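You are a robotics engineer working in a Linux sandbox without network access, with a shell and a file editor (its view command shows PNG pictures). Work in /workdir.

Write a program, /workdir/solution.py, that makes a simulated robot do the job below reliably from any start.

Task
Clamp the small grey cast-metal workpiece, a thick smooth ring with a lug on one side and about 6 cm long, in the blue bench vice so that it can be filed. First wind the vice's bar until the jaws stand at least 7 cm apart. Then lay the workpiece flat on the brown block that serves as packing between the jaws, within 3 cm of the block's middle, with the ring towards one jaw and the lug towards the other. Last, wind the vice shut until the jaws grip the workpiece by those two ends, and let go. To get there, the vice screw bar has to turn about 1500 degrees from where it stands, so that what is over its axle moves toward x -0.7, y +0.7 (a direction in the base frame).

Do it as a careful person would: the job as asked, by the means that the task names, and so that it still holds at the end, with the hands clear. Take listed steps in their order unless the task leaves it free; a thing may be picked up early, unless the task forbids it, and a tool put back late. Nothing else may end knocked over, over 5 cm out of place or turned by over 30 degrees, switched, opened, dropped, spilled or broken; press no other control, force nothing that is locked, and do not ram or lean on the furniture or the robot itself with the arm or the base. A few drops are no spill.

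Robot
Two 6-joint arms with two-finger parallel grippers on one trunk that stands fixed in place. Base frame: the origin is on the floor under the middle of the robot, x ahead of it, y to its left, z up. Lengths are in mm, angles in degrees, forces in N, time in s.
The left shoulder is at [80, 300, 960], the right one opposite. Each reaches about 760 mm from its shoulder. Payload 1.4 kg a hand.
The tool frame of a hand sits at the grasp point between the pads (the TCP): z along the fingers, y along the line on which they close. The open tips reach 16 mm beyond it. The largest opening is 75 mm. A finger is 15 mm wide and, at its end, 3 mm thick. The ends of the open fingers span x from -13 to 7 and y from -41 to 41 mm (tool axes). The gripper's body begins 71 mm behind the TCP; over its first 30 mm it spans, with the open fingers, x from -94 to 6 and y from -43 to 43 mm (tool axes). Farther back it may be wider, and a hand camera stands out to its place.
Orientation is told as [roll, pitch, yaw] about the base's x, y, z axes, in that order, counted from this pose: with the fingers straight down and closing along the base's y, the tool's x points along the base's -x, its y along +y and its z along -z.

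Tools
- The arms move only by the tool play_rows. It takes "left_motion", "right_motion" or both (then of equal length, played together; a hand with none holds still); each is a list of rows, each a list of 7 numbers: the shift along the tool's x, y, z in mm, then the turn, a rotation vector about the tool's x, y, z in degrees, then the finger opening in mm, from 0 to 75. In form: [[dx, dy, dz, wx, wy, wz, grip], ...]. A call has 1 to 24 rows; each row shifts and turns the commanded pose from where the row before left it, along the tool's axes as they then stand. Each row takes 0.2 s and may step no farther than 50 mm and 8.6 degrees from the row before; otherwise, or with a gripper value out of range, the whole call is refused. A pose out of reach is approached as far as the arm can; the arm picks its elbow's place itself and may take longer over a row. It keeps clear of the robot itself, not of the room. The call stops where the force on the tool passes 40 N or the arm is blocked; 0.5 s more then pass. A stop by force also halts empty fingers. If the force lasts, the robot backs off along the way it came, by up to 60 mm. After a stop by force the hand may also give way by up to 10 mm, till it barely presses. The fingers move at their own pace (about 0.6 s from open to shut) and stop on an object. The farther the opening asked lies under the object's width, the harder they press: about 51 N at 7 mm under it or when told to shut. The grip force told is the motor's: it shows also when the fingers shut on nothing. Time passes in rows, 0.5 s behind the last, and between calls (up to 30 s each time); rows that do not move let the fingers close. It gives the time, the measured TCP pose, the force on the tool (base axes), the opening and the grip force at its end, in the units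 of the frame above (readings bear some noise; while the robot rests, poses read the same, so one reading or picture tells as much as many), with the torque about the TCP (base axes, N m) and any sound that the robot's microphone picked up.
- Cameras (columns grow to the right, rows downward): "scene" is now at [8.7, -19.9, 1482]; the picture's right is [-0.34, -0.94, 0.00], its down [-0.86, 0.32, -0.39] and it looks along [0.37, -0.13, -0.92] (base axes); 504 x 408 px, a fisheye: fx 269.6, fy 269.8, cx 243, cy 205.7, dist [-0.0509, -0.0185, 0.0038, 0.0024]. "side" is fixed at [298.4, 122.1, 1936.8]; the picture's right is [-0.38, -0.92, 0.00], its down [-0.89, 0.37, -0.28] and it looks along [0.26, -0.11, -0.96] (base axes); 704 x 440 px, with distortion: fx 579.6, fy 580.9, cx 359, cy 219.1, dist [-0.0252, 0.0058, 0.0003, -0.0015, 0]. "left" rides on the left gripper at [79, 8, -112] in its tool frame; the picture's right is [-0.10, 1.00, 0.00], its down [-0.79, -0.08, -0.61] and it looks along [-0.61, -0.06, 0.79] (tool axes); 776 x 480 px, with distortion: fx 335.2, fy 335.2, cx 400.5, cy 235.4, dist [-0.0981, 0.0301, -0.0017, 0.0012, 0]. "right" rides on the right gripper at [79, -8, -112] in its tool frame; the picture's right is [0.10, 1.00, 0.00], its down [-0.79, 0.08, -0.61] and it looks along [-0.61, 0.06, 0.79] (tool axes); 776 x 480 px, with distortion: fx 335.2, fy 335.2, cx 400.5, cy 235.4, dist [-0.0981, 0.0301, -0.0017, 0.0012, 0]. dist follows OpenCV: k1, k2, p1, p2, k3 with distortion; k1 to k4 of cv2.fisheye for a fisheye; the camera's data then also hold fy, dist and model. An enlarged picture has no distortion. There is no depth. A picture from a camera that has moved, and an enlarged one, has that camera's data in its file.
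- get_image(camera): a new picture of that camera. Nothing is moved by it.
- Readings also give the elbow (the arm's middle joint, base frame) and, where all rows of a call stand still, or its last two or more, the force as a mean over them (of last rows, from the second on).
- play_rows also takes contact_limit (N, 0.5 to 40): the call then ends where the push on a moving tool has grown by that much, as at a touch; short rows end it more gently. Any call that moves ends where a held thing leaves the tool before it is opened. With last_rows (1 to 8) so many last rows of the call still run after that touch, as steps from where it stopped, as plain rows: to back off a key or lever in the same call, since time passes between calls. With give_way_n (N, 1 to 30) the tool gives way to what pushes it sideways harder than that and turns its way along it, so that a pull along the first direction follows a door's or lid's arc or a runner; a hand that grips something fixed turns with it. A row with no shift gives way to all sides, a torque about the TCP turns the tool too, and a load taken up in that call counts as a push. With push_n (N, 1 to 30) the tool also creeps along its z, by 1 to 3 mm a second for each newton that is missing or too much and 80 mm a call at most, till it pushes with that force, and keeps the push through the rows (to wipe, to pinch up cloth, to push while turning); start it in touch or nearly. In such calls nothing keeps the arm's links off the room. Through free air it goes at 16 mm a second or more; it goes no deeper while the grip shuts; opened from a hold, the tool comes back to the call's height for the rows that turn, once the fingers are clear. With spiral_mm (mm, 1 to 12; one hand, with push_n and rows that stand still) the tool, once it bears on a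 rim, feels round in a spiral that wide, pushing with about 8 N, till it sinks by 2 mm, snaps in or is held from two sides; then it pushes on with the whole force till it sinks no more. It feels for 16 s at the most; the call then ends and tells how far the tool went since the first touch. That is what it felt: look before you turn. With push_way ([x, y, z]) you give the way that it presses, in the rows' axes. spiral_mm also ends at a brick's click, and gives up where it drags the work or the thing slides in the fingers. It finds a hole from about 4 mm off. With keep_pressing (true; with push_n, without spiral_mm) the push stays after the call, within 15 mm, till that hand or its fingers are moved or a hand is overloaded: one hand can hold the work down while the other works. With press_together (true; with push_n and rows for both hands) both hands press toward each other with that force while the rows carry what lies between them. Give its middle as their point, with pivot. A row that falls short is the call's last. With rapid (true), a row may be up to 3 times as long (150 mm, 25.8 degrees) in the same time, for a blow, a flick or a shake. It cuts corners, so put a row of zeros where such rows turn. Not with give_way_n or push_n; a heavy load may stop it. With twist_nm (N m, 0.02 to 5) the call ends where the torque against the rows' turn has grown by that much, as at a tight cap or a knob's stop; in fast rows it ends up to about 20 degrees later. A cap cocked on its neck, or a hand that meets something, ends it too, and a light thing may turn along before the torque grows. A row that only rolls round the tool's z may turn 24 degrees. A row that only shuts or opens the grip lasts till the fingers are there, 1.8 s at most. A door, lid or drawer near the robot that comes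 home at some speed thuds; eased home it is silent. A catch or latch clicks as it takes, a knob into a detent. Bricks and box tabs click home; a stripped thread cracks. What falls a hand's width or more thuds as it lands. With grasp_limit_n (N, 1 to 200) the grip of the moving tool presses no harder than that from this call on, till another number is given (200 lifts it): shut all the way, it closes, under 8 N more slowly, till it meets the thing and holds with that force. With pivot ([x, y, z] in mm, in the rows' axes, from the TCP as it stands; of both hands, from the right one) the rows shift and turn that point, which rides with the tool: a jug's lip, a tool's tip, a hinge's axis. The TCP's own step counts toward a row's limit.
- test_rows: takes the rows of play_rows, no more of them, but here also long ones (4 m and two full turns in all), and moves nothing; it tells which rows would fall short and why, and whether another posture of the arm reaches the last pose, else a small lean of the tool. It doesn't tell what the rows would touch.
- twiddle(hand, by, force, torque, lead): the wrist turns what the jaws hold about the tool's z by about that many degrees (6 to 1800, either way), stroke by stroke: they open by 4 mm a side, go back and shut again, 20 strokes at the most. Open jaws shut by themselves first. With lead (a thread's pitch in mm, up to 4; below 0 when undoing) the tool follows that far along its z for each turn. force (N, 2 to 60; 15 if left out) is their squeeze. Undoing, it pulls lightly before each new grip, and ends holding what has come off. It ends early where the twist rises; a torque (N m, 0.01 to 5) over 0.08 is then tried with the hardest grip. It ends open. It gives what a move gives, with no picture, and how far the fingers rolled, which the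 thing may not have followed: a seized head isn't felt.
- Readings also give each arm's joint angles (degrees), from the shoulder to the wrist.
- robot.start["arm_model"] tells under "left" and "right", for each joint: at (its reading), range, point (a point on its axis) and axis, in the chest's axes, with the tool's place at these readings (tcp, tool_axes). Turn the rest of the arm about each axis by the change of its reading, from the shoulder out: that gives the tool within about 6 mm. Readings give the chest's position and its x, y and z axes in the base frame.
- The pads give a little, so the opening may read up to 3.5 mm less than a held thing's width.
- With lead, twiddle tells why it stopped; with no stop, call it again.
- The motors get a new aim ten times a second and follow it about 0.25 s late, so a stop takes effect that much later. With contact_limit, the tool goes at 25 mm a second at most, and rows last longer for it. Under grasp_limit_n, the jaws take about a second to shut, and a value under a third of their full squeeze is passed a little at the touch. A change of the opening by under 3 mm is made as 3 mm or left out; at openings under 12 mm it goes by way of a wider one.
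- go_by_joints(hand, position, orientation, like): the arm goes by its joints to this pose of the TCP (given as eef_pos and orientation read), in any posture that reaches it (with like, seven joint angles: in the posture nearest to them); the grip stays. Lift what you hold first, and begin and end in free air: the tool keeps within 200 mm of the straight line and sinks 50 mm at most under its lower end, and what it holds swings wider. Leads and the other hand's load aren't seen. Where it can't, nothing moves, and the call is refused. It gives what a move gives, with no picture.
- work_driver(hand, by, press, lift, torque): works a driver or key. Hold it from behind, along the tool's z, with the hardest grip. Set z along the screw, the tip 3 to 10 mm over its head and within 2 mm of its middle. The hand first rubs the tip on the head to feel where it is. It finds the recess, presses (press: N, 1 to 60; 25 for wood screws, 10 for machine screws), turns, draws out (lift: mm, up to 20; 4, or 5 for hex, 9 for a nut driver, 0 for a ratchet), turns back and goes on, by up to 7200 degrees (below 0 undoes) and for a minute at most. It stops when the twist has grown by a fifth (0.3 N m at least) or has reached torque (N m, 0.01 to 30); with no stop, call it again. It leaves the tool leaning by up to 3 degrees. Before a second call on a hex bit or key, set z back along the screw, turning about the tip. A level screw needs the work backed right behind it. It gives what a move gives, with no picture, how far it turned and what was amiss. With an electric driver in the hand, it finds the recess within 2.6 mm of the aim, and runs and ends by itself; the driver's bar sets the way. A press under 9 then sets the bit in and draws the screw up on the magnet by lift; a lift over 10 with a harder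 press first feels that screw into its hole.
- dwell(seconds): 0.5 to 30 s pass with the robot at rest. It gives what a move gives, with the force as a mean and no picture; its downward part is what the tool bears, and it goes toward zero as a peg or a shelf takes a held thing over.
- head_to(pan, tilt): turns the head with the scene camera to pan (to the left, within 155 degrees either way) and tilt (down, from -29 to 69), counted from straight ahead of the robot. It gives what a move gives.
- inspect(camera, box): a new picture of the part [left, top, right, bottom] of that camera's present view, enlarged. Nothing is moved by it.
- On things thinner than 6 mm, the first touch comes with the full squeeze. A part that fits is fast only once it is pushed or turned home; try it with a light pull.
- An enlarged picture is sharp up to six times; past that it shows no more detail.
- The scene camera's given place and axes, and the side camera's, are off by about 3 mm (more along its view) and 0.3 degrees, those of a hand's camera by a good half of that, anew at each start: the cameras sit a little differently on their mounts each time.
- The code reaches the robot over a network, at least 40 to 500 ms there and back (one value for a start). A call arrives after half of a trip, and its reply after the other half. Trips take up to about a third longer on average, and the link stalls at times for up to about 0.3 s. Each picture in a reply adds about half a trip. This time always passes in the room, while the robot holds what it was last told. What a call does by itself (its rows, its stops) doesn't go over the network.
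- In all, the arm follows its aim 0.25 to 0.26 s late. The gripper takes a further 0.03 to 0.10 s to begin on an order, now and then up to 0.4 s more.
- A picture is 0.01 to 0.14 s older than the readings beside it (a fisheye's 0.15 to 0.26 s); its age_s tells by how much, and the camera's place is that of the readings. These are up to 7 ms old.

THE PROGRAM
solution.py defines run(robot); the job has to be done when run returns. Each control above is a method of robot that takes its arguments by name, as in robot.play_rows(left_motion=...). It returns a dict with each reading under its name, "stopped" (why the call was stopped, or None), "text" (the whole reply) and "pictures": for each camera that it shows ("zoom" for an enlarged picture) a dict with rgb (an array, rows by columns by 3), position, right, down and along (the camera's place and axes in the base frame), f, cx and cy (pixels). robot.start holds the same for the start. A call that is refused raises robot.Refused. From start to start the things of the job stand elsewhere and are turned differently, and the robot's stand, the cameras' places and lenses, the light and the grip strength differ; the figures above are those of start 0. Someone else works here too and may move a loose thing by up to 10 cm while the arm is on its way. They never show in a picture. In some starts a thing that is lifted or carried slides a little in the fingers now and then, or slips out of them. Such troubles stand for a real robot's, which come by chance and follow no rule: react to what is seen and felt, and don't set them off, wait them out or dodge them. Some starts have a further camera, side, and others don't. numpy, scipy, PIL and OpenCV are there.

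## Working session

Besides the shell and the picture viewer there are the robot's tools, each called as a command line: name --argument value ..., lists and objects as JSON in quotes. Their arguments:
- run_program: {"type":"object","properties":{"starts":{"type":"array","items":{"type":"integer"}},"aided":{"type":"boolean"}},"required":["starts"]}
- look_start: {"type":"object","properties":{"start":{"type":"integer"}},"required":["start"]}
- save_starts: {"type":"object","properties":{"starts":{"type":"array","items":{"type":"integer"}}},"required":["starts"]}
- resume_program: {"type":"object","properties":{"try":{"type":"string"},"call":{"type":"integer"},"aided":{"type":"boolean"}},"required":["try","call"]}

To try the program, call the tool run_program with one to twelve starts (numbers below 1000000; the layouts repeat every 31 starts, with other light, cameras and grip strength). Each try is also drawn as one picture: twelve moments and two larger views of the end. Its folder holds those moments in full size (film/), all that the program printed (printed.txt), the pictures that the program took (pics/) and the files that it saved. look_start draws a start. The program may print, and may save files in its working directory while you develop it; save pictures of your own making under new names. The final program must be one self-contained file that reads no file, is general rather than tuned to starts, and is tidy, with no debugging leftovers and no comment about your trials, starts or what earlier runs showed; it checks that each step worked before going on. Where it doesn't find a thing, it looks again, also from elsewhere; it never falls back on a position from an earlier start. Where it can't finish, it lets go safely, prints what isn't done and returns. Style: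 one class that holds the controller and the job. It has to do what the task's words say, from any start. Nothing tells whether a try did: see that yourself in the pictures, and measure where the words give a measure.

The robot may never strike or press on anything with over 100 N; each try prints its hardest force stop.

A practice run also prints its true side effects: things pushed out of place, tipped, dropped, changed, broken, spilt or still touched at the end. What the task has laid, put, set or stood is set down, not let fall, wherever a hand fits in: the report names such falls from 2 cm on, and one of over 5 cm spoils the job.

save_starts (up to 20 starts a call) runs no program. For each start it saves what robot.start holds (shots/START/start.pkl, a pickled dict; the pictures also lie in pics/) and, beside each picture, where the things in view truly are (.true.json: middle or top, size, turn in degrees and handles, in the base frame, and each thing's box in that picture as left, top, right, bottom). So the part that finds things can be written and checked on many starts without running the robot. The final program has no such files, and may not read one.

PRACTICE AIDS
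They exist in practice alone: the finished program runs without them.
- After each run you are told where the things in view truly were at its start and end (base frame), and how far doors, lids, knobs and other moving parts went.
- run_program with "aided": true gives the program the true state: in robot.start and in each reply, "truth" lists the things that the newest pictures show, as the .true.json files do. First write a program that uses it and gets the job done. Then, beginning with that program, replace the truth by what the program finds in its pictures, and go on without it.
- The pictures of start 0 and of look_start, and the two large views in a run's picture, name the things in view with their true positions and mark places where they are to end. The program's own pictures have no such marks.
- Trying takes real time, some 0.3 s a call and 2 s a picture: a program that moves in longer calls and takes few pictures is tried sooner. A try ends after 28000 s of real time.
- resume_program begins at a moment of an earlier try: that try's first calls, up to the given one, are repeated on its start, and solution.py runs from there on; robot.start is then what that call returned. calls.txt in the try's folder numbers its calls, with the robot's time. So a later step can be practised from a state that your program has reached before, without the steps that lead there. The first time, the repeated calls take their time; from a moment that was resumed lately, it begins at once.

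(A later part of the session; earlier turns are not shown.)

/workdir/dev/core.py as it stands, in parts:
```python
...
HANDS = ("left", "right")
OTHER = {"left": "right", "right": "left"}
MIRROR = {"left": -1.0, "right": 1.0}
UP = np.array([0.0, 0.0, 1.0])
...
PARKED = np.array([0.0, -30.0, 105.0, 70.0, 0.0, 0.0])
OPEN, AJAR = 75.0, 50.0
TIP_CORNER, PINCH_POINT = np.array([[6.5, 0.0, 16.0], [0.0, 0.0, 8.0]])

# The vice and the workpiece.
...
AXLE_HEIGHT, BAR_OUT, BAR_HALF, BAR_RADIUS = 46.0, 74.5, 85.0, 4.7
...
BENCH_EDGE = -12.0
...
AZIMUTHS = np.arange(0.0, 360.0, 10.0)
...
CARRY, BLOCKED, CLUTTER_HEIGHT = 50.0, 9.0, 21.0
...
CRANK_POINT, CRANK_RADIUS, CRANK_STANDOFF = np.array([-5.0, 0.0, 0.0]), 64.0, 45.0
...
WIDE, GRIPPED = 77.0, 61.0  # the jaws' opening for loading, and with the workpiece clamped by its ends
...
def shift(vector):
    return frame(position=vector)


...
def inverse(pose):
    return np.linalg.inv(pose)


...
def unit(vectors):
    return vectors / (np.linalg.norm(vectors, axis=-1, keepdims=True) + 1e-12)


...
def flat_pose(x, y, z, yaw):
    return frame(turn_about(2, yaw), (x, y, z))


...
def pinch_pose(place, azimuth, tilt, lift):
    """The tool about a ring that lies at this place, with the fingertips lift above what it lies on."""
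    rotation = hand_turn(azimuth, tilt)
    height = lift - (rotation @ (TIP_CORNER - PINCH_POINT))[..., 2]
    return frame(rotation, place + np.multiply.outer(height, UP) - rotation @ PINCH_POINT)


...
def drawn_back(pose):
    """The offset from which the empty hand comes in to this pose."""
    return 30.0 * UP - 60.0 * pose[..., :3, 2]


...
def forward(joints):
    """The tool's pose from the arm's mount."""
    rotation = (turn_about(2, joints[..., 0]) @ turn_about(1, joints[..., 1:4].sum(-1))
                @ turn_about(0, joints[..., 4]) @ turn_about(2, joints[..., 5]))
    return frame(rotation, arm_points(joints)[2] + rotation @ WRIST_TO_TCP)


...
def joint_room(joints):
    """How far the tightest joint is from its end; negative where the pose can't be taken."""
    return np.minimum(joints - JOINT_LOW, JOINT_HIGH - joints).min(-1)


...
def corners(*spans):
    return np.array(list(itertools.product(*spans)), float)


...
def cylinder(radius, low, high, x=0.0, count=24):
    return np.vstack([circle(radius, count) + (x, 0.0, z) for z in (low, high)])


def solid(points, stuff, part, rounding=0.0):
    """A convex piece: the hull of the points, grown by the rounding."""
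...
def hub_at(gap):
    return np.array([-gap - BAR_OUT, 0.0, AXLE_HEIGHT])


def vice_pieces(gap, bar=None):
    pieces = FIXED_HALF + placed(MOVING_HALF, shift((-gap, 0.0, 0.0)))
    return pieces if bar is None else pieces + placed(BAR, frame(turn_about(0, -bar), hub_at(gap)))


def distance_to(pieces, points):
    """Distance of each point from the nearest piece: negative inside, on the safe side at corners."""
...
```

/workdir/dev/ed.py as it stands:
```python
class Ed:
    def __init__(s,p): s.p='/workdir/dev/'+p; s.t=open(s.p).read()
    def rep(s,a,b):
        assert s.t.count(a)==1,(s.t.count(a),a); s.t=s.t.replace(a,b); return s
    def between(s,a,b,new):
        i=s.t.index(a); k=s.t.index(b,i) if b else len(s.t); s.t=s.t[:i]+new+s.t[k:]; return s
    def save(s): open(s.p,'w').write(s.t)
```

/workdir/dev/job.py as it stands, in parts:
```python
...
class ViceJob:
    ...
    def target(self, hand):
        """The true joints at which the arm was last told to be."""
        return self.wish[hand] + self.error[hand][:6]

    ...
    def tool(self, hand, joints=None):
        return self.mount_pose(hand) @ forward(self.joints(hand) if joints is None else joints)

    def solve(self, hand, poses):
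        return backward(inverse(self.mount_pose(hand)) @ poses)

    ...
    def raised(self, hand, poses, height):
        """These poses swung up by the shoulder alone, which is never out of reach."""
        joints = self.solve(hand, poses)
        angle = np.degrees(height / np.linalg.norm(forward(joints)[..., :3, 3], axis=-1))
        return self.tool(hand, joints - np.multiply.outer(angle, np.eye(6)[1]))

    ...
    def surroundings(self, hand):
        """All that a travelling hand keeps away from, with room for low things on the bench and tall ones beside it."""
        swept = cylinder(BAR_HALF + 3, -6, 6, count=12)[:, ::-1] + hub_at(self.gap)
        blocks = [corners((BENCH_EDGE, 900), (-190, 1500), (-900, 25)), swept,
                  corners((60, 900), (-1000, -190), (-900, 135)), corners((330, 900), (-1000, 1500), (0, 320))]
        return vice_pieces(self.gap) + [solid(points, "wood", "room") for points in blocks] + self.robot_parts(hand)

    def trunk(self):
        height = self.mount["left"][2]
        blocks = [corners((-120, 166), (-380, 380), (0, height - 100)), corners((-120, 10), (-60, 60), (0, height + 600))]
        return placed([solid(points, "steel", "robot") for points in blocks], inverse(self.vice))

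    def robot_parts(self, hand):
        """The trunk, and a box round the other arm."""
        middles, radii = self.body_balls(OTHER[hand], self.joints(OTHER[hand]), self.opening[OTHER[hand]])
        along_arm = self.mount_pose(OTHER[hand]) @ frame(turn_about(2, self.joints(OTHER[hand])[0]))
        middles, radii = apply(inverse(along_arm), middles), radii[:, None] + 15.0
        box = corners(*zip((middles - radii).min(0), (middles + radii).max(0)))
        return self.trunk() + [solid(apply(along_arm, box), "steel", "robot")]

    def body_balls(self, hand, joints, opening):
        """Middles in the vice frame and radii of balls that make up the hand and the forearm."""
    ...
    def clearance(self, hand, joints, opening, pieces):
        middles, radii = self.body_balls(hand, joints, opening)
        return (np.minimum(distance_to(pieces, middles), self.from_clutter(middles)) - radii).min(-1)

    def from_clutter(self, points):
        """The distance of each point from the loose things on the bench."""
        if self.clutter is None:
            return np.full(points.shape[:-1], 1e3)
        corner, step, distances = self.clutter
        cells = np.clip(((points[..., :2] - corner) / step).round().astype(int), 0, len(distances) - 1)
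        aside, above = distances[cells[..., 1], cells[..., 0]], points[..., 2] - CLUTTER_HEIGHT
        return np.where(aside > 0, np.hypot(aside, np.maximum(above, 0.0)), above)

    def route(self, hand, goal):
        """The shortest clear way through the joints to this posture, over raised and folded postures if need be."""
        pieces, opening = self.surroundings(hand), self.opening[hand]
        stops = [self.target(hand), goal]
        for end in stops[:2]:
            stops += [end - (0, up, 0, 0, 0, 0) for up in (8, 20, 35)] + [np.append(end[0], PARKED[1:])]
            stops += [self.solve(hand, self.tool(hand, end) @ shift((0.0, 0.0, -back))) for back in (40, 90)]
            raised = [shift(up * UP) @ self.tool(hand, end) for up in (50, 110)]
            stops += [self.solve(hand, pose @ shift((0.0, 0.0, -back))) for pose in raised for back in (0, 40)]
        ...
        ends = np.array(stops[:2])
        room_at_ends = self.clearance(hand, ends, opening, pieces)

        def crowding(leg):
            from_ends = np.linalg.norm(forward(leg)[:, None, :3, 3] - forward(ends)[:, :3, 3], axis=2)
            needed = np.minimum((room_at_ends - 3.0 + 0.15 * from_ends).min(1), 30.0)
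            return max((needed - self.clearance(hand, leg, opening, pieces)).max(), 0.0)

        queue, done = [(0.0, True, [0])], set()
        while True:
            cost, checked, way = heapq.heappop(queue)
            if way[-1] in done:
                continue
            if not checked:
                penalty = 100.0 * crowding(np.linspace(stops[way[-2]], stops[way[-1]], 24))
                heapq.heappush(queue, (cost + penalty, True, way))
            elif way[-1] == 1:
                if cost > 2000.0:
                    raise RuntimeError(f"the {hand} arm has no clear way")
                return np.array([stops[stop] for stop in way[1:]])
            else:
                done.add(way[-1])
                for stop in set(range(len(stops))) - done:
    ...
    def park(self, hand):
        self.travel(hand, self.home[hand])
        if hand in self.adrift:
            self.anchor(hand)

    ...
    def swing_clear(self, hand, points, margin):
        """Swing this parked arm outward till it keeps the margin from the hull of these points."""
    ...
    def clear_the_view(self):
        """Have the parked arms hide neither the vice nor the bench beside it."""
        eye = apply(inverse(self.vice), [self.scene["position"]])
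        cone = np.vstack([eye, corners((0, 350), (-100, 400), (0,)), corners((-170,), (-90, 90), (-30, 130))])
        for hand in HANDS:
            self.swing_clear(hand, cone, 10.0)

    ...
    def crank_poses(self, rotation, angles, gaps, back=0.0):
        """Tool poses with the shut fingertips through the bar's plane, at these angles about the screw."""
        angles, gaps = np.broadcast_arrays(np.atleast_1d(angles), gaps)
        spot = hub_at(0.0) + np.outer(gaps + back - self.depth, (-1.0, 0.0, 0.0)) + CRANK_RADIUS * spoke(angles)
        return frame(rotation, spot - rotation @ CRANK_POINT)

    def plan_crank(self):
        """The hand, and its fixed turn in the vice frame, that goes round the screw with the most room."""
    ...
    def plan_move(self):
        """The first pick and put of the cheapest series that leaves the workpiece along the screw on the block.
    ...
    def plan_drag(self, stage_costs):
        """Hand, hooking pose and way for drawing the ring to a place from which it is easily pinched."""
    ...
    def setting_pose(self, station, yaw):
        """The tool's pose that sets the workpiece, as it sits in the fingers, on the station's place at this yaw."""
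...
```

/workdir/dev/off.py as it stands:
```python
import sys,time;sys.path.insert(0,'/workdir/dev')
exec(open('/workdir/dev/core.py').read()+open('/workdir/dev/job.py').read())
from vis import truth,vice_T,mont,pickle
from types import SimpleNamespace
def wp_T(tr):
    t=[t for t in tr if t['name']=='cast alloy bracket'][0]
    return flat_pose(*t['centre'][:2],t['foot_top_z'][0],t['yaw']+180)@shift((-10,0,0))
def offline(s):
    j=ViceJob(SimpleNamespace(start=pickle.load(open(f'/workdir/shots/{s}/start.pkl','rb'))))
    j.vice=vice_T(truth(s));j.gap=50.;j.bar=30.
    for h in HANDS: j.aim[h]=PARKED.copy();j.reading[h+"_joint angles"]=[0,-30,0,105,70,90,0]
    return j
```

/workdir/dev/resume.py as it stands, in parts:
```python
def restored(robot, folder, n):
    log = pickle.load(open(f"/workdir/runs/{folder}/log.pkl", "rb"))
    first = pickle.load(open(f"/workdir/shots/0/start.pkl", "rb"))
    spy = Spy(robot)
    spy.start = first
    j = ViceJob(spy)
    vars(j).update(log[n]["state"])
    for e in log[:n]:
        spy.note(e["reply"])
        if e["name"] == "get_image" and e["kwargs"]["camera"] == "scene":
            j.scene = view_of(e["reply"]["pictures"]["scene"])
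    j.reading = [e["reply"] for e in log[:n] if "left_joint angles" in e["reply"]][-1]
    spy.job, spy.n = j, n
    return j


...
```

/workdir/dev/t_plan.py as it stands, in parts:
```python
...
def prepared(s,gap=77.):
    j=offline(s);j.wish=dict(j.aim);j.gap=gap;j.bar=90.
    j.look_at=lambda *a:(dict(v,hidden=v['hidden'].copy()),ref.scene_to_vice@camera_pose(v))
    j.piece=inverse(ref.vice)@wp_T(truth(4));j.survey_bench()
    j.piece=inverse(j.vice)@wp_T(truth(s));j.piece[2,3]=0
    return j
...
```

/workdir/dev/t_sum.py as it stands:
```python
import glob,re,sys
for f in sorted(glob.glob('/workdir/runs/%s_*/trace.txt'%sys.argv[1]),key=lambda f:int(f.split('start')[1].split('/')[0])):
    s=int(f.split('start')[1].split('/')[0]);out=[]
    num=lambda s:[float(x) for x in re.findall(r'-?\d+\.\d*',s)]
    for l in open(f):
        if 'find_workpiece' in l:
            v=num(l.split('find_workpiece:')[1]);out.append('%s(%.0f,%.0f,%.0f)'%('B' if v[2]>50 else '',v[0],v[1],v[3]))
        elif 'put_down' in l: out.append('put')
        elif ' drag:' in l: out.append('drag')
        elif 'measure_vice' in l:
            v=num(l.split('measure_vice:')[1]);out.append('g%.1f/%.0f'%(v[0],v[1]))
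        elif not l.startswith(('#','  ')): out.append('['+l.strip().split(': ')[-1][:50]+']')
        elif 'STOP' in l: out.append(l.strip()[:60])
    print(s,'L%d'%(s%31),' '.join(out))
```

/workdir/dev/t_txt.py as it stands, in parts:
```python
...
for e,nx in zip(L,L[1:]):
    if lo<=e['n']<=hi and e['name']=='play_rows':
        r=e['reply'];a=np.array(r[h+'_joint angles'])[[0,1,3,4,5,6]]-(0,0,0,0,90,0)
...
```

```bash
cd /workdir; python3 dev/t_sum.py 033; grep -v "push_bar\|hand fit" runs/033_start400/trace.txt | cut -c1-200 | sed -n 1,60p
```

```text
400 L28 g76.1/76 (144,132,45) put (64,-135,23) #71 STOP stopped in row 5 (left hand): the arm was blocked;  [the arm was blocked; the commanded pose is now the] g75.5/78 (64,-135,23) put [the workpiece was not found] g75.4/78 (92,325,92) [the workpiece is not where it was seen] g75.6/78 [the workpiece was not found] g75.4/78 [the workpiece was not found] g75.5/78 [the workpiece was not found] g75.6/78 (91,326,92) [the workpiece is not where it was seen] [laying the workpiece on the block, and what comes ]
401 L29 g76.4/74 (155,248,-9) put (23,146,10) put B(-49,-7,-0) g60.7/24 g60.7/24 [The workpiece is clamped in the vice.]
402 L30 g76.7/80 (77,132,88) put (42,164,152) put B(-28,1,-179) g60.9/22 g60.9/22 [The workpiece is clamped in the vice.]
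403 L0 g76.4/80 (169,101,-87) put (110,232,-128) put B(-29,13,-178) g60.4/24 g60.4/24 [The workpiece is clamped in the vice.]
404 L1 g76.3/75 (26,141,-75) put B(-47,11,2) g60.6/24 g60.4/24 [The workpiece is clamped in the vice.]
405 L2 g76.1/84 (166,80,125) put (72,-136,154) put B(-25,0,-180) g60.0/27 g60.0/26 [The workpiece is clamped in the vice.]
406 L3 g77.5/82 (53,121,-12) put B(-51,1,-4) g62.2/57 g62.2/56 [The workpiece is clamped in the vice.]
407 L4 [the arm would meet the robot's body] g76.5/74 (217,164,-133) drag (43,186,-133) put B(-25,-1,176) g60.9/24 g60.8/24 [The workpiece is clamped in the vice.]
408 L5 g77.0/75 (177,209,-118) drag (158,209,-117) drag (36,202,-116) drag (32,186,-115) put (59,167,-174) put B(-31,14,178) g61.3/24 g61.3/22 [The workpiece is clamped in the vice.]
409 L6 g77.1/78 (34,180,-92) put (20,171,0) put B(-52,-2,4) g61.5/33 g61.4/27 [The workpiece is clamped in the vice.]
410 L7 g76.7/82 (147,83,12) put (48,177,-12) put B(-54,14,2) g60.9/26 g60.7/24 [The workpiece is clamped in the vice.]
411 L8 g76.5/75 (106,200,-92) put (58,196,-17) put B(-50,13,1) g60.5/24 g60.5/22 [The workpiece is clamped in the vice.]
#12 t=15 find_vice: [481.7, -78.2, 865.9, 0. , 0. , -45.1], 50.7, 30.0
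#12 t=15 plan_crank: left, [ 8.1, -3. , -5. ], [ 2.1, 9.5, -2.2]
#15 t=21 sight_vice: left, [ 0.2, -0.7, 0.4, -1.1, 1.3, 4.1, -2.7, 8. , 1.8]
#17 t=23 sight_vice: left, [ 0.3, -0.7, 0.7, -1.2, 1. , 4.6, -2.1, 8.6, 2.9]
#19 t=26 approach: [ 0.6, 1. , -0.5, -0. , 0.1, -0.1], push, [-0.6, -0.1, 0.6], true, None
#45 t=73 measure_vice: 76.1, 76.5, [None, None]
#46 t=73 find_workpiece: [144.2, 131.8, 0. , 44.6, 0. ], true, None
#47 t=73 plan_move: 49.0, r [144.2 131.8 0. ] az85 t50 l4, r [ 66. -134. 0.] az60 t50 l4, 20.0
#49 t=81 sight_vice: right, [-0.1, -0.1, 0.3, -0.3, 0.2, 1.2, -1.9, -0.5, -0.5]
   track: ring 0.98 lug 0.59 [ 0.8 -1.6  0.2 -0.1 -0.1 -1.7]
#49 t=81 sight_workpiece: [144.3, 131.3, 0.1, 43.3, 0. ], true, None, [-0.1, -0. , 0.3, -0.3, -0.2, 1. , -1.2, -0.6, -0.5]
#54 t=88 approach: [ 0.1, 1.2, -0.1, 0. , -0.1, -0.3], push, [ 0.2, 0.8, -1. ], true, None
#56 t=91 pick_up: 32.9, [146.9, 132. , 33.7, 43.4, 2.6], true, None
#59 t=99 sight_vice: right, [-0.2, -0. , 0.3, -0.6, -1.4, 0.6, -0.4, 0.9, -0.9]
#60 t=100 approach: [-0.9, -0.3, -2.6, -0.3, 0.2, 0.1], push, [ 2. , 2.8, -2.2], true, None
#63 t=104 approach: [-0.9, -1.5, -0. , -0. , 0. , 0. ], push, [ 1.4, 2.2, -2.5], true, None
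#65 t=108 put_down: [ 65.1, -135.5, 0. , 20. , 0. ], true, None
#67 t=110 find_workpiece: [ 64.5, -134.9, 0. , 23. , 0. ], true, None
#68 t=110 plan_move: 36.0, l [ 64.5 -134.9 0. ] az13 t50 l4, l [-48.1 0. 92. ] az-10 t38 l9, 0.0
  #71 STOP stopped in row 5 (left hand): the arm was blocked; the commanded pose is now the measured one
Trouble while laying the workpiece on the block: stopped in row 5 (left hand): the arm was blocked; the commanded pose is now the measured one
#75 t=136 measure_vice: 75.5, 78.0, [None, None]
#76 t=136 find_workpiece: [ 64.5, -134.9, 0. , 23.1, 0. ], true, None
#77 t=136 plan_move: 35.0, l [ 64.5 -134.9 0. ] az13 t50 l4, l [-47.7 0. 92. ] az-10 t38 l9, 0.0
#81 t=155 sight_vice: left, [ 0.4, 0. , 1. , -1.7, 3.2, 5.1, -2.1, 9. , 3.5]
   track: ring 1.00 lug 0.42 [ 1.4  3.  -1.9 -0.1  0.3 -0. ]
#81 t=155 sight_workpiece: [ 65.8, -132.5, -1.1, 23. , 0. ], true, None, [ 0.4, -0.1, 1. , -1.7, 3.3, 5. , -2.2, 9.4, 3.1]
#86 t=162 approach: [ 1. , -0.3, -0.2, 0.2, -0.3, -0.1], push, [ 0.7, 0.1, -1.3], true, None
#88 t=166 pick_up: 32.5, [ 66.2, -135. , 28.9, 22.9, 2.1], true, None
#91 t=174 sight_vice: left, [ 0.3, -0.3, 1. , -2.2, 2.2, 4.2, -5.6, 7.9, 1.1]
#94 t=177 approach: [ 1.6, -0.3, -1.9, 0. , 0.2, -0.2], push, [ 0.1, -0.1, 0.6], true, None
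#97 t=180 approach: [-0.1, -1.2, 1. , 0.1, -0.1, -0.2], push, [ 0.4, -0.1, -0.6], true, None
#99 t=184 put_down: [-47.8, -1.2, 92. , -0.2, 0. ], true, None
#111 t=212 sight_vice: right, [-0.1, -0.1, -0.2, -0.1, -0.7, 0.9, -2. , 2.3, -0.9]
#114 t=219 sight_vice: right, [-0.2, 0.1, -0.3, -0.2, -1.4, 0.7, -2.1, 1.1, -1.2]
#117 t=227 sight_vice: right, [-0.5, 0.3, -0.3, -0.5, -1.3, 0.2, -1.8, 2.1, -1.8]
#120 t=235 sight_vice: right, [-0.6, 0.1, -0.4, -0.1, -1.7, 0.1, -2.5, 3.5, -2.7]
#123 t=243 sight_vice: right, [-0.6, 0.1, -0.4, -0.1, -1.7, 0.1, -2.5, 3.5, -2.7]
#126 t=252 sight_vice: left, [ 0.3, -0.3, 1. , -2.2, 2.2, 4.2, -5.6, 7.9, 1.1]
Trouble while laying the workpiece on the block: the workpiece was not found
#128 t=255 measure_vice: 75.4, 78.0, [None, None]
#139 t=284 sight_vice: right, [-0.6, 0. , -0.7, 0.3, -1.1, 0.4, -3.7, 4.7, -2.1]
#142 t=291 sight_vice: right, [-0.6, 0.3, -0.8, -0. , -1.6, 0.4, -3.7, 3.1, -2.4]
#145 t=298 sight_vice: right, [-0.7, 0.5, -0.9, -0.3, -1.5, 0.1, -3.2, 3.7, -2.9]
#146 t=301 find_workpiece: [ 92. , 325.1, -0. , 92.5, 0. ], true, None
#147 t=301 plan_move: inf, l [ 92. 325.1 -0. ] az92 t10 l4, l [-47.7 0. 92. ] az0 t10 l4, 0.0
#150 t=313 sight_vice: left, [ 0.3, -0.3, 1. , -2.2, 2.2, 4.2, -5.6, 7.9, 1.1]
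   track: ring 0.59 lug 0.23 [  7.1 -22.3  13.1  -0.4  -0.2  -0. ]
Trouble while laying the workpiece on the block: the workpiece is not where it was seen
#152 t=317 measure_vice: 75.6, 78.0, [None, None]
#163 t=345 sight_vice: left, [ 0.3, -0.3, 1. , -2.2, 2.2, 4.2, -5.6, 7.9, 1.1]
#166 t=354 sight_vice: right, [-0.7, 0.6, -0.9, -0.3, -1.6, -0.1, -3. , 4. , -2.8]
#169 t=362 sight_vice: right, [-0.7, 0.6, -0.9, -0.3, -1.6, -0.1, -3. , 4. , -2.8]
#172 t=370 sight_vice: right, [-0.8, 0.6, -1.4, 0.7, -1.1, 0.4, -4.6, 5.4, -2.1]
#175 t=377 sight_vice: right, [-0.8, 0.7, -1.5, 0.2, -1.5, 0.2, -5.1, 3.6, -2.7]
#178 t=384 sight_vice: right, [-0.8, 0.6, -1.5, 0.5, -1.8, 0.1, -5.3, 4. , -3.3]
Trouble while laying the workpiece on the block: the workpiece was not found
#180 t=386 measure_vice: 75.4, 78.0, [None, None]
#191 t=416 sight_vice: left, [ 0.3, -0.3, 1. , -2.2, 2.2, 4.2, -5.6, 7.9, 1.1]
#194 t=425 sight_vice: right, [-0.9, 0.7, -1.5, 0.2, -1.7, -0.2, -4.2, 4.6, -4.1]
```

View /workdir/runs/033_start400/film.png

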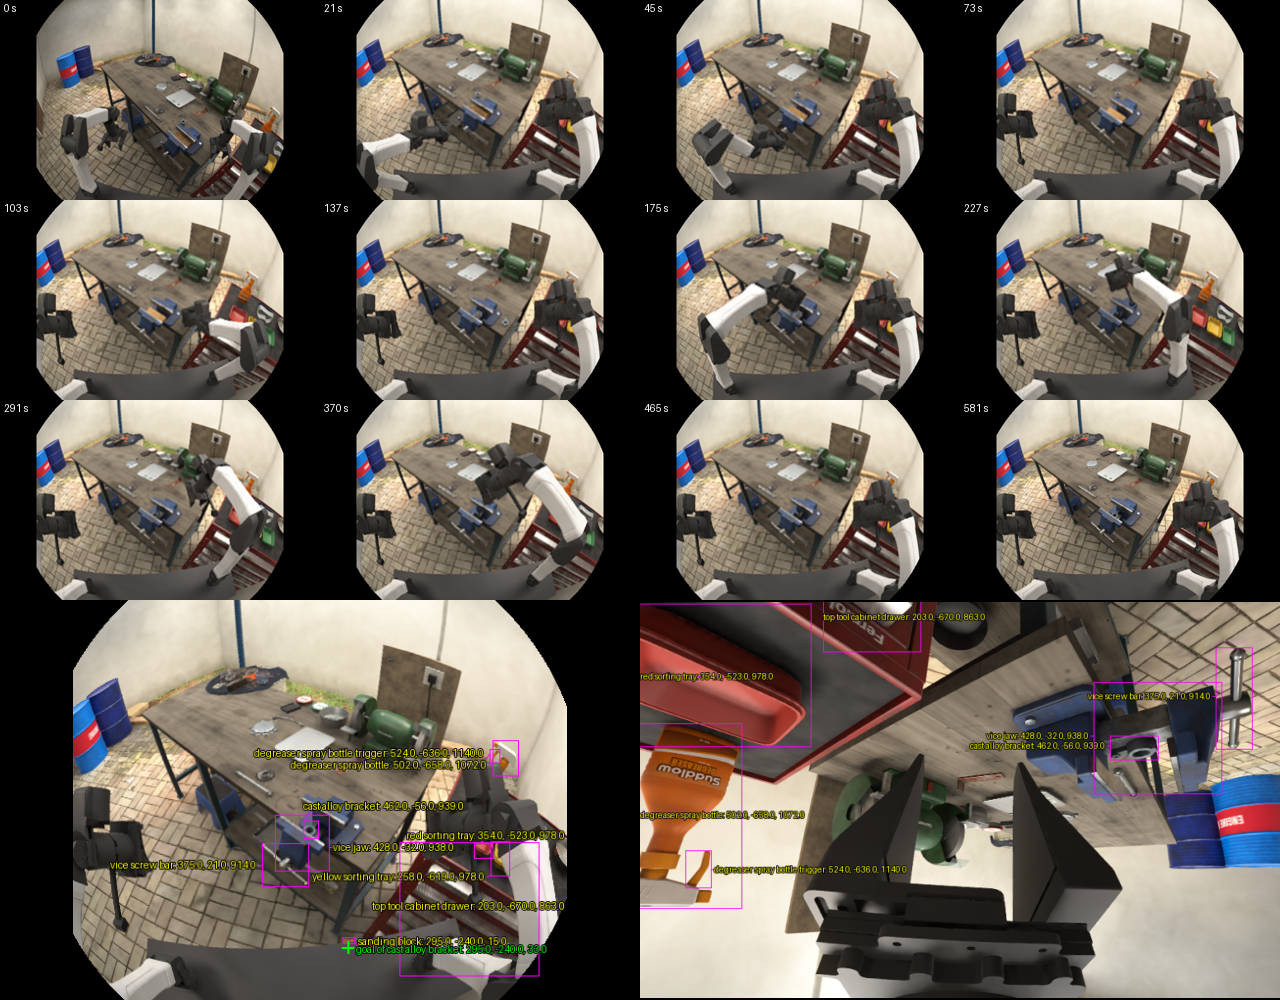

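```bash
cd /workdir/dev; export OMP_NUM_THREADS=1; cat t_txt.py t_over.py | head -50; sed -n 66,76p ../runs/033_start400/calls.txt; python3 - <<'E'
from off import *
np.set_printoptions(precision=0,suppress=True,linewidth=200)
L=pickle.load(open('/workdir/runs/033_start400/log.pkl','rb'))
for e in L[67:75]:
    r=e['reply']
    print(e['n'],e['name'],[ (k,len(v)) for k,v in e['kwargs'].items() if 'motion' in k], r.get('time_s'), r.get('left_joint angles'))
    if e['name']=='play_rows': print('   ',r['text'][:420].replace('\n',' | '))
E
```

```text
from off import *
np.set_printoptions(precision=1,suppress=True,linewidth=200)
L=pickle.load(open(f'../runs/{sys.argv[1]}/log.pkl','rb'))
lo,hi=int(sys.argv[2]),int(sys.argv[3]);h=sys.argv[4] if len(sys.argv)>4 else 'left'
for e,nx in zip(L,L[1:]):
    if lo<=e['n']<=hi and e['name']=='play_rows':
        r=e['reply'];a=np.array(r[h+'_joint angles'])[[0,1,3,4,5,6]]-(0,0,0,0,90,0)
        a=a*(MIRROR[h],1,1,1,MIRROR[h],MIRROR[h])
        print(e['n'],len(e['kwargs'].get(h+'_motion',[])),'rows aim',nx['state']['aim'][h],'read',a,'F',r[h+'_ft_force'])
        t=r['text'].split('\n');print('    ',[x for x in t if not x.startswith(('left_','right_','time_s','chest','head'))][:3])
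"""t_over.py run n... : hand pictures with the model drawn as the job believed after the picture"""
from off import *
np.set_printoptions(precision=1,suppress=True,linewidth=200)
def job_at(L,n):
    e=[e for e in L if e['n']==n][0]
    j=offline(0);vars(j).update(e['state']);return j,e
def draw(img,view,camera,pieces,col):
    ed=outline(pieces,camera[:3,3],1.5)
    P=apply(inverse(camera),ed['point']);ok=P[:,2]>15
    for p in project(view,P[ok]).astype(int): cv2.circle(img,tuple(p.tolist()),0,col,-1)
if __name__=='__main__':
    L=pickle.load(open(sys.argv[1]+'/log.pkl','rb'));ims=[]
    for n in map(int,sys.argv[2:]):
        j,e=job_at(L,n);hand=e['kwargs']['camera']
        j.robot=SimpleNamespace(get_image=lambda camera:e['reply'])
        view,on_tool=j.hand_view(hand)
        img=view['rgb'].copy()
        draw(img,view,j.tool(hand)@on_tool,j.fixtures(),(255,0,0))
        nx=[x for x in L if x['n']==n+1]
        if nx: j.error=nx[0]['state']['error']
        draw(img,view,j.tool(hand)@on_tool,j.fixtures(),(0,255,0))
        if j.piece is not None:
            pose=j.piece if j.held[hand] is None else j.tool(hand)@j.held[hand]
            draw(img,view,j.tool(hand)@on_tool,placed(WORKPIECE,pose),(255,255,0))
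        tip=project(view,apply(inverse(on_tool),[(6.5,0,16),(-5,0,16)])).astype(int)
        for p in tip: cv2.circle(img,tuple(p.tolist()),2,(255,0,255),-1)
        ims.append(img)
    while len(ims)%2 and len(ims)>1: ims.append(0*ims[0])
    out=ims[0] if len(ims)==1 else np.vstack([np.hstack(ims[k:k+2]) for k in range(0,len(ims),2)])
    cv2.imwrite('/workdir/v/over.png',out[...,::-1])
66 110.1 s play_rows
67 110.2 s inspect
68 113.3 s inspect
69 122.0 s play_rows
70 127.5 s play_rows
71 129.7 s play_rows
72 132.4 s play_rows
73 135.3 s play_rows
74 136.3 s go_by_joints
75 136.4 s inspect
76 137.0 s inspect
68 inspect [] None None
69 play_rows [('left_motion', 24)] 122.0 [-91.6, -13.5, 0.0, 96.7, 74.6, 94.4, -84.1]
    time_s: 122.0 | left_eef_pos: [-4.1, 578.0, 1084.1] | left_orientation: [22.5, 1.8, 8.7] | left_ft_force: [-1.0, -5.7, -5.4] | left_torque: [-0.03, -0.05, -0.08] | left_finger_gap: 49.6 | left_finger_force: 0.1 | left_joint angles: [-91.6, -13.5, 0.0, 96.7, 74.6, 94.4, -84.1] | left_elbow: [61.0, 259.0, 1216.8] | right_eef_pos: [270.4, -303.3, 1086.9] | right_orientation: [-1.9, -34.6, 1.4] | right_ft_force: [-0.6, 0.5, -1.8] | right_torque
70 play_rows [('left_motion', 24)] 127.5 [40.6, 36.7, 0.0, 64.6, 37.4, 111.3, 9.6]
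    time_s: 127.5 | left_eef_pos: [512.3, -17.0, 979.7] | left_orientation: [12.9, -44.1, -28.1] | left_ft_force: [-6.5, 7.7, -1.9] | left_torque: [-0.02, -0.06, -0.04] | left_finger_gap: 49.5 | left_finger_force: 0.1 | left_joint angles: [40.6, 36.7, 0.0, 64.6, 37.4, 111.3, 9.6] | left_elbow: [195.0, 184.0, 1172.1] | right_eef_pos: [270.5, -303.3, 1087.1] | right_orientation: [-1.9, -34.7, 1.4] | right_ft_force: [-0.7, 0.5, -1.5] | right_torqu
71 play_rows [('left_motion', 5)] 129.7 [58.8, 43.0, 0.0, 60.0, 41.1, 125.9, 21.5]
    time_s: 129.7 | left_eef_pos: [416.0, -124.0, 955.6] | left_orientation: [19.0, -46.0, -33.4] | left_ft_force: [2.5, -1.7, -0.7] | left_torque: [0.09, 0.01, -0.01] | left_finger_gap: 49.6 | left_finger_force: 0.0 | left_joint angles: [58.8, 43.0, 0.0, 60.0, 41.1, 125.9, 21.5] | left_elbow: [164.0, 128.8, 1152.7] | right_eef_pos: [270.5, -303.2, 1087.2] | right_orientation: [-1.9, -34.7, 1.5] | right_ft_force: [1.6, 0.5, 0.0] | right_torque:
72 play_rows [('left_motion', 10)] 132.4 [62.6, 37.0, 0.0, 53.8, 54.3, 127.1, 25.6]
    time_s: 132.4 | left_eef_pos: [373.2, -119.7, 1025.7] | left_orientation: [16.9, -46.9, -32.3] | left_ft_force: [1.8, -1.4, -0.4] | left_torque: [-0.04, 0.0, -0.07] | left_finger_gap: 49.6 | left_finger_force: 0.0 | left_joint angles: [62.6, 37.0, 0.0, 53.8, 54.3, 127.1, 25.6] | left_elbow: [141.8, 140.9, 1171.0] | right_eef_pos: [270.5, -303.3, 1087.2] | right_orientation: [-1.9, -34.7, 1.4] | right_ft_force: [0.6, 0.3, -0.1] | right_torqu
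73 play_rows [('left_motion', 11)] 135.3 [-2.2, -30.3, 0.0, 107.2, 68.3, 87.5, 3.6]
    time_s: 135.3 | left_eef_pos: [273.0, 298.2, 1080.0] | left_orientation: [-5.0, -34.6, 6.6] | left_ft_force: [1.7, -2.0, 4.4] | left_torque: [0.03, -0.05, 0.11] | left_finger_gap: 49.6 | left_finger_force: 0.1 | left_joint angles: [-2.2, -30.3, 0.0, 107.2, 68.3, 87.5, 3.6] | left_elbow: [-53.1, 296.0, 1188.0] | right_eef_pos: [270.5, -303.3, 1087.2] | right_orientation: [-1.9, -34.7, 1.4] | right_ft_force: [-0.9, 0.3, 0.5] | right_torque: [
74 go_by_joints [] 136.3 [0.0, -29.6, 0.0, 105.1, 70.6, 90.4, 4.1]
75 inspect [] None None
```

```bash
cd /workdir/dev; export OMP_NUM_THREADS=1; cat > t_route.py <<'E'
from off import *
np.set_printoptions(precision=0,suppress=True,linewidth=200)
L=pickle.load(open('/workdir/runs/033_start400/log.pkl','rb'))
j=offline(28);vars(j).update(L[67]['state']);j.reading=L[65]['reply']
hand='left';j.opening[hand]=AJAR
print('home',j.home,'target',j.target(hand),j.target('right'),'err',j.error)
pose=pinch_pose(np.array([64.5,-134.9,0]),13.,50.,4.)
goal=j.solve(hand,shift(drawn_back(pose))@pose)
print('goal',goal, j.clearance(hand,goal,AJAR,j.surroundings(hand)))
way=np.vstack([j.target(hand),j.route(hand,goal)])
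print(way)
for a,b in zip(way,way[1:]):
    leg=np.linspace(a,b,47)
    print('clear',j.clearance(hand,leg,AJAR,j.surroundings(hand)))
    print('vice ',j.clearance(hand,leg,AJAR,vice_pieces(j.gap)))
for e in L[68:72]:
    print(e['n'],'aim after',L[e['n']]['state']['aim'][hand])
E
python3 t_route.py
```

```text
home {'left': array([ -0., -30., 105.,  70.,   0.,   0.]), 'right': array([  0., -30., 105.,  70.,   0.,   0.])} target [ -0. -30. 105.  70.   0.   0.] [  0. -30. 105.  70.   0.   0.] err {'left': array([ 0., -1.,  1., -1.,  1.,  5., -2.,  9.,  3.]), 'right': array([-0., -0.,  0., -1., -1.,  1., -0.,  1., -1.])}
goal [-61.  44.  61.  29. -22. -20.] 3.0299072265625
[[ -0. -30. 105.  70.   0.   0.]
 [ -0. -65. 105.  70.   0.   0.]
 [-61.  44.  61.  29. -22. -20.]]
clear [200. 200. 200. 200. 200. 200. 200. 200. 200. 200. 197. 196. 196. 196. 196. 196. 196. 193. 190. 186. 183. 181. 181. 181. 181. 181. 181. 181. 181. 181. 181. 181. 181. 181. 181. 181. 181. 181. 181.
 181. 181. 181. 181. 181. 179. 176. 173.]
vice  [226. 227. 229. 230. 232. 233. 235. 237. 238. 240. 242. 243. 245. 247. 249. 250. 252. 254. 256. 258. 260. 262. 264. 265. 267. 268. 270. 272. 274. 276. 278. 281. 283. 285. 287. 289. 291. 293. 294.
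 296. 298. 300. 302. 304. 306. 308. 310.]
clear [173. 180. 179. 177. 174. 172. 170. 167. 171. 181. 179. 176. 172. 166. 159. 151. 145. 156. 158. 150. 141. 148. 147. 138. 131. 140. 139. 130. 120. 127. 131. 124. 115. 107.  97.  87.  80.  69.  57.
  45.  32.  21.   7.   6.  11.  12.   3.]
vice  [310. 303. 294. 286. 277. 270. 271. 275. 278. 281. 272. 260. 247. 234. 223. 212. 211. 209. 205. 202. 199. 195. 191. 186. 181. 175. 169. 162. 155. 147. 139. 131. 121. 112. 102.  91.  80.  69.  57.
  45.  32.  21.   7.   6.  13.  21.  23.]
69 aim after [ 92. -13.  96.  74.  -5.  84.]
70 aim after [-41.  37.  65.  36. -21. -10.]
71 aim after [-59.  43.  60.  41. -36. -22.]
72 aim after [-63.  38.  53.  56. -38. -26.]
```

```bash
cd /workdir/dev; export OMP_NUM_THREADS=1; grep -n "clearance(\|surroundings(\|travel(\|swing_clear(" job.py; grep -n -B3 -A8 "meet the robot" ../runs/033_start407/trace.txt | cut -c1-170; python3 - <<'E'
import pickle,re
L=pickle.load(open('/workdir/runs/033_start407/log.pkl','rb'))
for e in L:
    t=e['reply'].get('text','')
    if 'meet' in t: print(e['n'],e['reply']['left_joint angles'],e['reply']['right_joint angles'],[x for x in t.split('\n') if 'meet' in x][0][:600])
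E
```

```text
130:    def surroundings(self, hand):
161:    def clearance(self, hand, joints, opening, pieces):
176:        pieces, opening = self.surroundings(hand), self.opening[hand]
185:        room_at_ends = self.clearance(hand, ends, opening, pieces)
190:            return max((needed - self.clearance(hand, leg, opening, pieces)).max(), 0.0)
210:    def travel(self, hand, goal, speed=45.0):
217:        self.travel(hand, self.home[hand])
293:    def swing_clear(self, hand, points, margin):
297:        free = np.minimum(self.clearance(hand, homes, AJAR, [solid(points, "wood", "room")]), margin)
307:            self.swing_clear(hand, cone, 10.0)
391:        self.travel(hand, self.solve(hand, poses[tuple(cell)]))
464:                           self.clearance(hand, joints, 0.0, trunk).min())
480:            self.travel(hand, self.solve(hand, self.crank_poses(rotation, angle, self.gap, CRANK_STANDOFF)[0]))
554:        clear = self.clearance(hand, joints, opening, self.fixtures() + self.robot_parts(hand))
636:            passing = self.clearance(hand, self.solve(hand, shift(way) @ poses[hook]), 0.0, [])
669:        self.travel(hand, self.solve(hand, shift(40.0 * UP - 70.0 * unit(pose[:3, 2] * (1, 1, 0))) @ pose))
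693:        self.travel(hand, self.solve(hand, shift(drawn_back(pose)) @ pose))
721:        self.travel(hand, self.solve(hand, self.raised(hand, pose, CARRY)), 25.0)
773:                if self.clearance(hand, self.joints(hand), self.opening[hand], self.fixtures()) < 12.0:
791:        self.swing_clear(OTHER[hand], self.body_balls(hand, postures, 0.0)[0].reshape(-1, 3), 150.0)
77-#91 t=119 push_bar: by 6 ff 0.09 felt 0.09 finger 1687 bar 1704 gap 77.0 R 59 x -1.6, [None, None], [ 2.8, -3.2, 0.2]
78-#92 t=120 push_bar: by 0 ff 0.00 felt 0.00 finger 1686 bar 1704 gap 77.0 R 59 x -1.4, [None, None], [ 2.8, -2.1, -0.9]
79-#93 t=121 push_bar: by -36 ff 0.00 felt 0.02 finger 1655 bar 1704 gap 77.0 R 59 x -0.3, [None, None], [ 2. , -0.7, -0.4]
80:Trouble while winding the vice open: the arm would meet the robot's body
81-#98 t=132 measure_vice: 76.5, 73.5, [None, None]
82-#99 t=132 find_workpiece: [ 217. , 163.5, 0. , -133.2, 0. ], true, None
83-#100 t=132 plan_move: inf, l [217. 163.5 0. ] az-133 t10 l4, l [-48.2 0. 92. ] az0 t10 l4, 0.0
84-   hand fit: found 0.00 cam miss [ 0.  0. -0.  0.  0.  0.] tcp miss [0. 0. 0.] sigma [1000. 1000. 1000. 1000. 1000. 1000.]
85-#103 t=142 sight_vice: left, [-0.5, -0.1, 0.8, -0.2, 0.2, 3.1, -4.5, -0.5, 0.8]
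86-   track: ring 1.00 lug 0.53 [-4.1 -6.7 -2.7  0.5 -0.1 -0.7]
87-#103 t=142 sight_workpiece: [ 215.7, 162.5, 0.1, -133. , 0. ], true, None, [-0.3, 0.1, 0.3, -0.3, -0.5, 2.9, -5.3, 0.8, 0.7]
88-#106 t=147 approach: [-0.5, -0.2, 0.3, 0.2, 0.1, -0. ], push, [ 2.8, -0.5, -1.3], true, None
95 [95.8, 2.9, 0.0, 110.3, 24.1, 117.7, -85.8] [-20.1, -30.3, 0.0, 105.3, 70.1, 90.5, 0.1] left hand out of reach, approached as far as the arm can: row 11 (row 11: the arm would meet the robot's body; short by 19.0 mm and 5.0 degrees)
```

```bash
cd /workdir/dev; export OMP_NUM_THREADS=1; cp job.py /tmp/job_before_route.py; cat > /tmp/e5.py <<'E'
from ed import Ed
e=Ed('job.py')
e.between('''    def surroundings(self, hand):''','''    def trunk(self):''','''    def surroundings(self, hand):
        """What a travelling hand keeps away from, in groups; there is room for low things on the bench, tall ones beside it."""
        swept = cylinder(BAR_HALF + 3, -6, 6, count=12)[:, ::-1] + hub_at(self.gap)
        blocks = [corners((BENCH_EDGE, 900), (-190, 1500), (-900, 25)), swept,
                  corners((60, 900), (-1000, -190), (-900, 135)), corners((330, 900), (-1000, 1500), (0, 320))]
        return [vice_pieces(self.gap), self.robot_parts(hand)] + [[solid(points, "wood", "room")] for points in blocks]

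''')
e.between('''    def clearance(self, hand, joints, opening, pieces):''','''    def from_clutter''','''    def clearances(self, hand, joints, opening, groups):
        """How far the hand and forearm keep from each group of pieces, and from the loose things."""
        middles, radii = self.body_balls(hand, joints, opening)
        return (np.array([distance_to(pieces, middles) for pieces in groups] + [self.from_clutter(middles)]) - radii).min(-1)

    def clearance(self, hand, joints, opening, pieces):
        return self.clearances(hand, joints, opening, [pieces]).min(0)

''')
e.between('''    def route(self, hand, goal):''','''        queue, done = ''','''    def stops_near(self, hand, end):
        """Raised, drawn back and folded postures over which the arm may come to or leave this one."""
        pose = self.tool(hand, end)
        poses = [shift(up * UP) @ pose @ shift((0.0, 0.0, -back)) for up in (0, 50, 110) for back in (0, 40, 90)]
        stops = [stop for stop in self.solve(hand, np.array(poses[1:])) if abs(stop[0] - end[0]) < 25.0]
        stops += [end - (0, up, 0, 0, 0, 0) for up in (8, 20, 35)] + [np.append(end[0], PARKED[1:])]
        return [stop for stop in stops if joint_room(stop) > 0]

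    def route(self, hand, goal):
        """The shortest clear way through the joints to this posture."""
        groups, opening = self.surroundings(hand), self.opening[hand]
        ends = np.array([self.target(hand), goal])
        stops = [*ends, *self.stops_near(hand, ends[0]), *self.stops_near(hand, ends[1])]
        room_at_ends = self.clearances(hand, ends, opening, groups)

        def crowding(start, end):
            leg = np.linspace(start, end, 6 + int(np.abs(end - start).max() / 2.5))
            from_ends = np.linalg.norm(forward(leg)[:, None, :3, 3] - forward(ends)[:, :3, 3], axis=2)
            needed = np.minimum((room_at_ends[:, None] - 3.0 + 0.2 * from_ends).min(-1), TRAVEL_ROOM)
            return max((needed - self.clearances(hand, leg, opening, groups)).max(), 0.0)

''')
e.rep("100.0 * crowding(np.linspace(stops[way[-2]], stops[way[-1]], 24))","100.0 * crowding(stops[way[-2]], stops[way[-1]])")
e.between('''    def travel(self, hand, goal, speed=45.0):''','''        if hand in self.adrift:''','''    def go_to(self, hand, goal, speed=45.0):
        way = self.route(hand, goal)
        self.lag[hand] = np.zeros(6)
        self.move(hand, way, speed)

    def travel(self, hand, goal, speed=45.0):
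        """Go to this posture by a clear way, once the other arm has swung aside."""
        postures = goal - np.outer((0.0, 15.0, 30.0), np.eye(6)[1])
        self.swing_clear(OTHER[hand], self.body_balls(hand, postures, AJAR)[0].reshape(-1, 3), 130.0)
        self.go_to(hand, goal, speed)

    def park(self, hand):
        self.go_to(hand, self.home[hand])
''')
e.save()
c=Ed('core.py')
c.rep('''OPEN, AJAR = 75.0, 50.0
''','''OPEN, AJAR = 75.0, 50.0
TRAVEL_ROOM = 35.0  # what a travelling arm keeps from things, where its start and goal allow it
''')
c.save()
E
PYTHONPATH=. python3 /tmp/e5.py; cat > t_routes.py <<'E'
from t_plan import *
def ideal(j):
    def move(hand,path,speed=40,opening=None,rest=0):
        q=np.atleast_2d(path)[-1];j.wish[hand]=j.aim[hand]=q
        a=q*(MIRROR[hand],1,1,1,MIRROR[hand],MIRROR[hand])+(0,0,0,0,90,0)
        j.reading[hand+'_joint angles']=[a[0],a[1],0,*a[2:]]
    j.move=move;j.adrift=set();j.notes=[]
    plain=j.route
    def route(hand,goal):
        t=time.process_time()
        try: way=plain(hand,goal)
        except RuntimeError: j.notes.append('NOWAY');return goal[None]
        t=time.process_time()-t
        way2=np.vstack([j.target(hand),way]);G=j.surroundings(hand);ends=way2[[0,-1]]
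        re=j.clearances(hand,ends,j.opening[hand],G)
        leg=np.vstack([np.linspace(a,b,60) for a,b in zip(way2,way2[1:])])
        fe=np.linalg.norm(forward(leg)[:,None,:3,3]-forward(ends)[:,:3,3],axis=2)
        need=np.minimum((re[:,None]-3+.2*fe).min(-1),TRAVEL_ROOM);c=j.clearances(hand,leg,j.opening[hand],G)
        cr=need-c;g=cr.max(1).argmax()
        j.notes.append('%s%d'%(hand[0],len(way))+(':%.0f(g%d %.0f)'%(cr.max(),g,c[g,cr[g].argmax()]) if cr.max()>2 else '')+(' %.1fs'%t if t>1.5 else ''))
        return way
    j.route=route
def chain(s):
    j=prepared(s);ideal(j)
    for h in HANDS: j.move(h,PARKED);j.opening[h]=0.
    j.scene={'position':np.array([8.7,-19.9,1482])};j.clear_the_view()
    j.gap=50.;hand,rot=j.crank=j.plan_crank()
    j.swing_clear(OTHER[hand],j.body_balls(hand,j.solve(hand,j.crank_poses(rot,AZIMUTHS,WIDE,CRANK_STANDOFF)),0.)[0].reshape(-1,3),150.)
    iv=np.degrees(np.arctan2(*rot[1:,0]))
    for gap in (50.,77.):
        j.gap=gap
        for a in (iv-50,iv+50): j.travel(hand,j.solve(hand,j.crank_poses(rot,a,gap,CRANK_STANDOFF)[0]))
        j.move(hand,j.solve(hand,j.crank_poses(rot,iv+gap*7,gap,CRANK_STANDOFF)[0]));j.park(hand)
    j.notes.append('|')
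    for k in range(5):
        pick,put,yaw,cost,st=j.plan_move()
        if not np.isfinite(cost):
            try: hand,pose,way=j.plan_drag(st)
            except RuntimeError: j.notes.append('NODRAG');break
            j.opening[hand]=0.;j.notes.append('drag')
            j.travel(hand,j.solve(hand,shift(40*UP-70*unit(pose[:3,2]*(1,1,0)))@pose))
            j.move(hand,j.solve(hand,j.raised(hand,shift(way[-1])@pose,CARRY)));j.park(hand);j.piece=shift(way[-1])@j.piece;continue
        hand=pick.hand;pose=pinch_pose(*pick[1:]);j.opening[hand]=AJAR;j.notes.append('pick')
        j.travel(hand,j.solve(hand,shift(drawn_back(pose))@pose))
        j.held[hand]=inverse(pose)@j.piece;j.opening[hand]=0.;j.move(hand,j.solve(hand,j.raised(hand,pose,CARRY)))
        pose=j.setting_pose(put,yaw);j.travel(hand,j.solve(hand,j.raised(hand,pose,CARRY)))
        j.held[hand]=None;j.opening[hand]=AJAR;j.move(hand,j.solve(hand,shift(drawn_back(pose))@pose));j.park(hand)
        j.piece=flat_pose(*put.place,yaw)
        if put.place[2] and yaw%180==0: break
    print('L%d'%s,' '.join(j.notes),'homes',j.home['left'][0],j.home['right'][0],flush=True)
if __name__=='__main__':
    for s in [int(a) for a in sys.argv[1:]] or range(31): chain(s)
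E
timeout 570 python3 t_routes.py
```

```text
L0 l1 r2 r2 r1 r2 r2 r2 | pick l1 l2 l1 pick r3:5(g3 30) r3:7(g0 28) r1 homes 20.0 0.0
L1 r1 l2 l2 l2 l2 l2 l3 | pick l1 l3 l1 homes 0.0 -30.0
L2 l1 l3 l1 l1 l3 l2 | pick r2 r2 r1 pick l1 l2 l1 homes 0.0 0.0
L3 r1 l2 l2 l2 l2 l2 l3 | pick r2 r3 r1 homes 0.0 -40.0
L4 r1 l2 l2 l2 l2 l2:3(g1 23) l2 | drag l1 l1 pick l1 l2 l1 homes 0.0 -20.0
L5 r1 l2 l2 l2 l2 l2:6(g1 28) l2 | drag l1 l1 drag l1 l1 pick l1 l3 l1 homes 0.0 -10.0
L6 r1 l2 l2 l2 l2 l2:3(g1 23) l2 | pick l1 l2 l1 pick r2 r2 r1 homes 0.0 -30.0
L7 l1 r2 r2 r1 r2 r2 r2 | pick l1 l2 l1 pick r2 r3 r1 homes 20.0 0.0
L8 r1 l2 l2 l2 l2 l2:3(g1 23) l2 | pick l1 l2 l1 pick l1 l3 l1 homes 0.0 -20.0
L9 r1 l2 l2 l2 l2 l2:3(g1 23) l2 | pick l1 l2 l1 homes 0.0 -20.0
L10 r1 l2 l2 l2 l2 l2:3(g1 23) l2 | pick r2 r3 r1 homes 0.0 -30.0
L11 r1 l2 l2 l2 l2 l2:3(g1 23) l2 | pick l1 l2 l1 pick l1 l3 l1 homes 0.0 -20.0
L12 r1 l2 l2 l2 l2 l2 l2 | pick r2 r2:3(g0 27) r1 homes 0.0 -50.0
L13 l1 r2 r2 r2 r2 r2 r2 | pick l1 l2 l1 homes 60.0 0.0
L14 r1 l2 l2 l2 l2 l2 l3 | pick l1 l2 l1 pick l1 l3 l1 homes 0.0 -30.0
L15 l1 r2 r2 r1 r2 r2 r2 | pick l1 l3 l1 homes 60.0 0.0
L16 r1 l2 l2 l2 l2 l2:3(g1 23) l2 | drag l1 l1 pick l1 l2 l1 pick r2 r2 r1 homes 0.0 -50.0
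L17 l1 r1 r3 r2 r1 r3 r1 | drag l1 l1 pick l1 l2 l1 pick r2 r3 r1 homes 10.0 0.0
L18 r1 l2 l2 l2 l2 l2:6(g1 29) l2 | pick l1 l3 l1 homes 0.0 -10.0
L19 l1 r2 r2 r1 r2 r2 r2 | pick l1 l3 l1 homes 60.0 0.0
L20 r1 l2 l2 l2 l2 l2:3(g0 32) l2 | drag r2 r2 pick r2 r3:10(g0 25) r1 homes 0.0 -50.0
L21 r1 l2 l2 l2 l2 l2 l3 | drag l1 l1 pick r2:14(g0 -2) r2:11(g0 24) r1 homes 0.0 -40.0
L22 r1 l2 l2 l2 l2 l2 l3 | pick l1 l3 l1 homes 0.0 -40.0
L23 l2 l2 l2 l2 l2:3(g1 23) l2 | drag l1 l1 pick l1 l2 l1 homes 0.0 0.0
L24 l1 r1 r3 r2 r1 r3 r1 | pick l1 l1 l1 pick r2 r3:4(g0 30) r1 homes 10.0 0.0
L25 r1 l2 l2 l2 l2 l2:3(g1 23) l2 | pick l1 l3 l1 homes 0.0 -20.0
L26 r1 l2 l2 l2 l2 l2:3(g1 23) l2 | pick l1 l2 l1 pick r2 r2:7(g0 28) r1 homes 0.0 -30.0
L27 r1 l2 l2 l2 l2 l2:4(g1 31) l2 | pick l1 l2 l1 pick r2 r4:5(g3 30) r1 homes 0.0 -30.0
L28 l1 l3 l1 l1 l3 l2 | pick r1 r2 r1 pick l1 l2 l1 pick l1 l2:4(g0 31) l1 homes 0.0 0.0
L29 r1 l2 l2 l2 l2 l2:3(g1 23) l2 | drag l1 l1 pick l1 l3 l1 homes 0.0 -20.0
L30 r1 l2 l2 l2 l2 l2:3(g0 32) l2 | pick l1 l2 l1 pick r2 r2 r1 homes 0.0 -50.0
```

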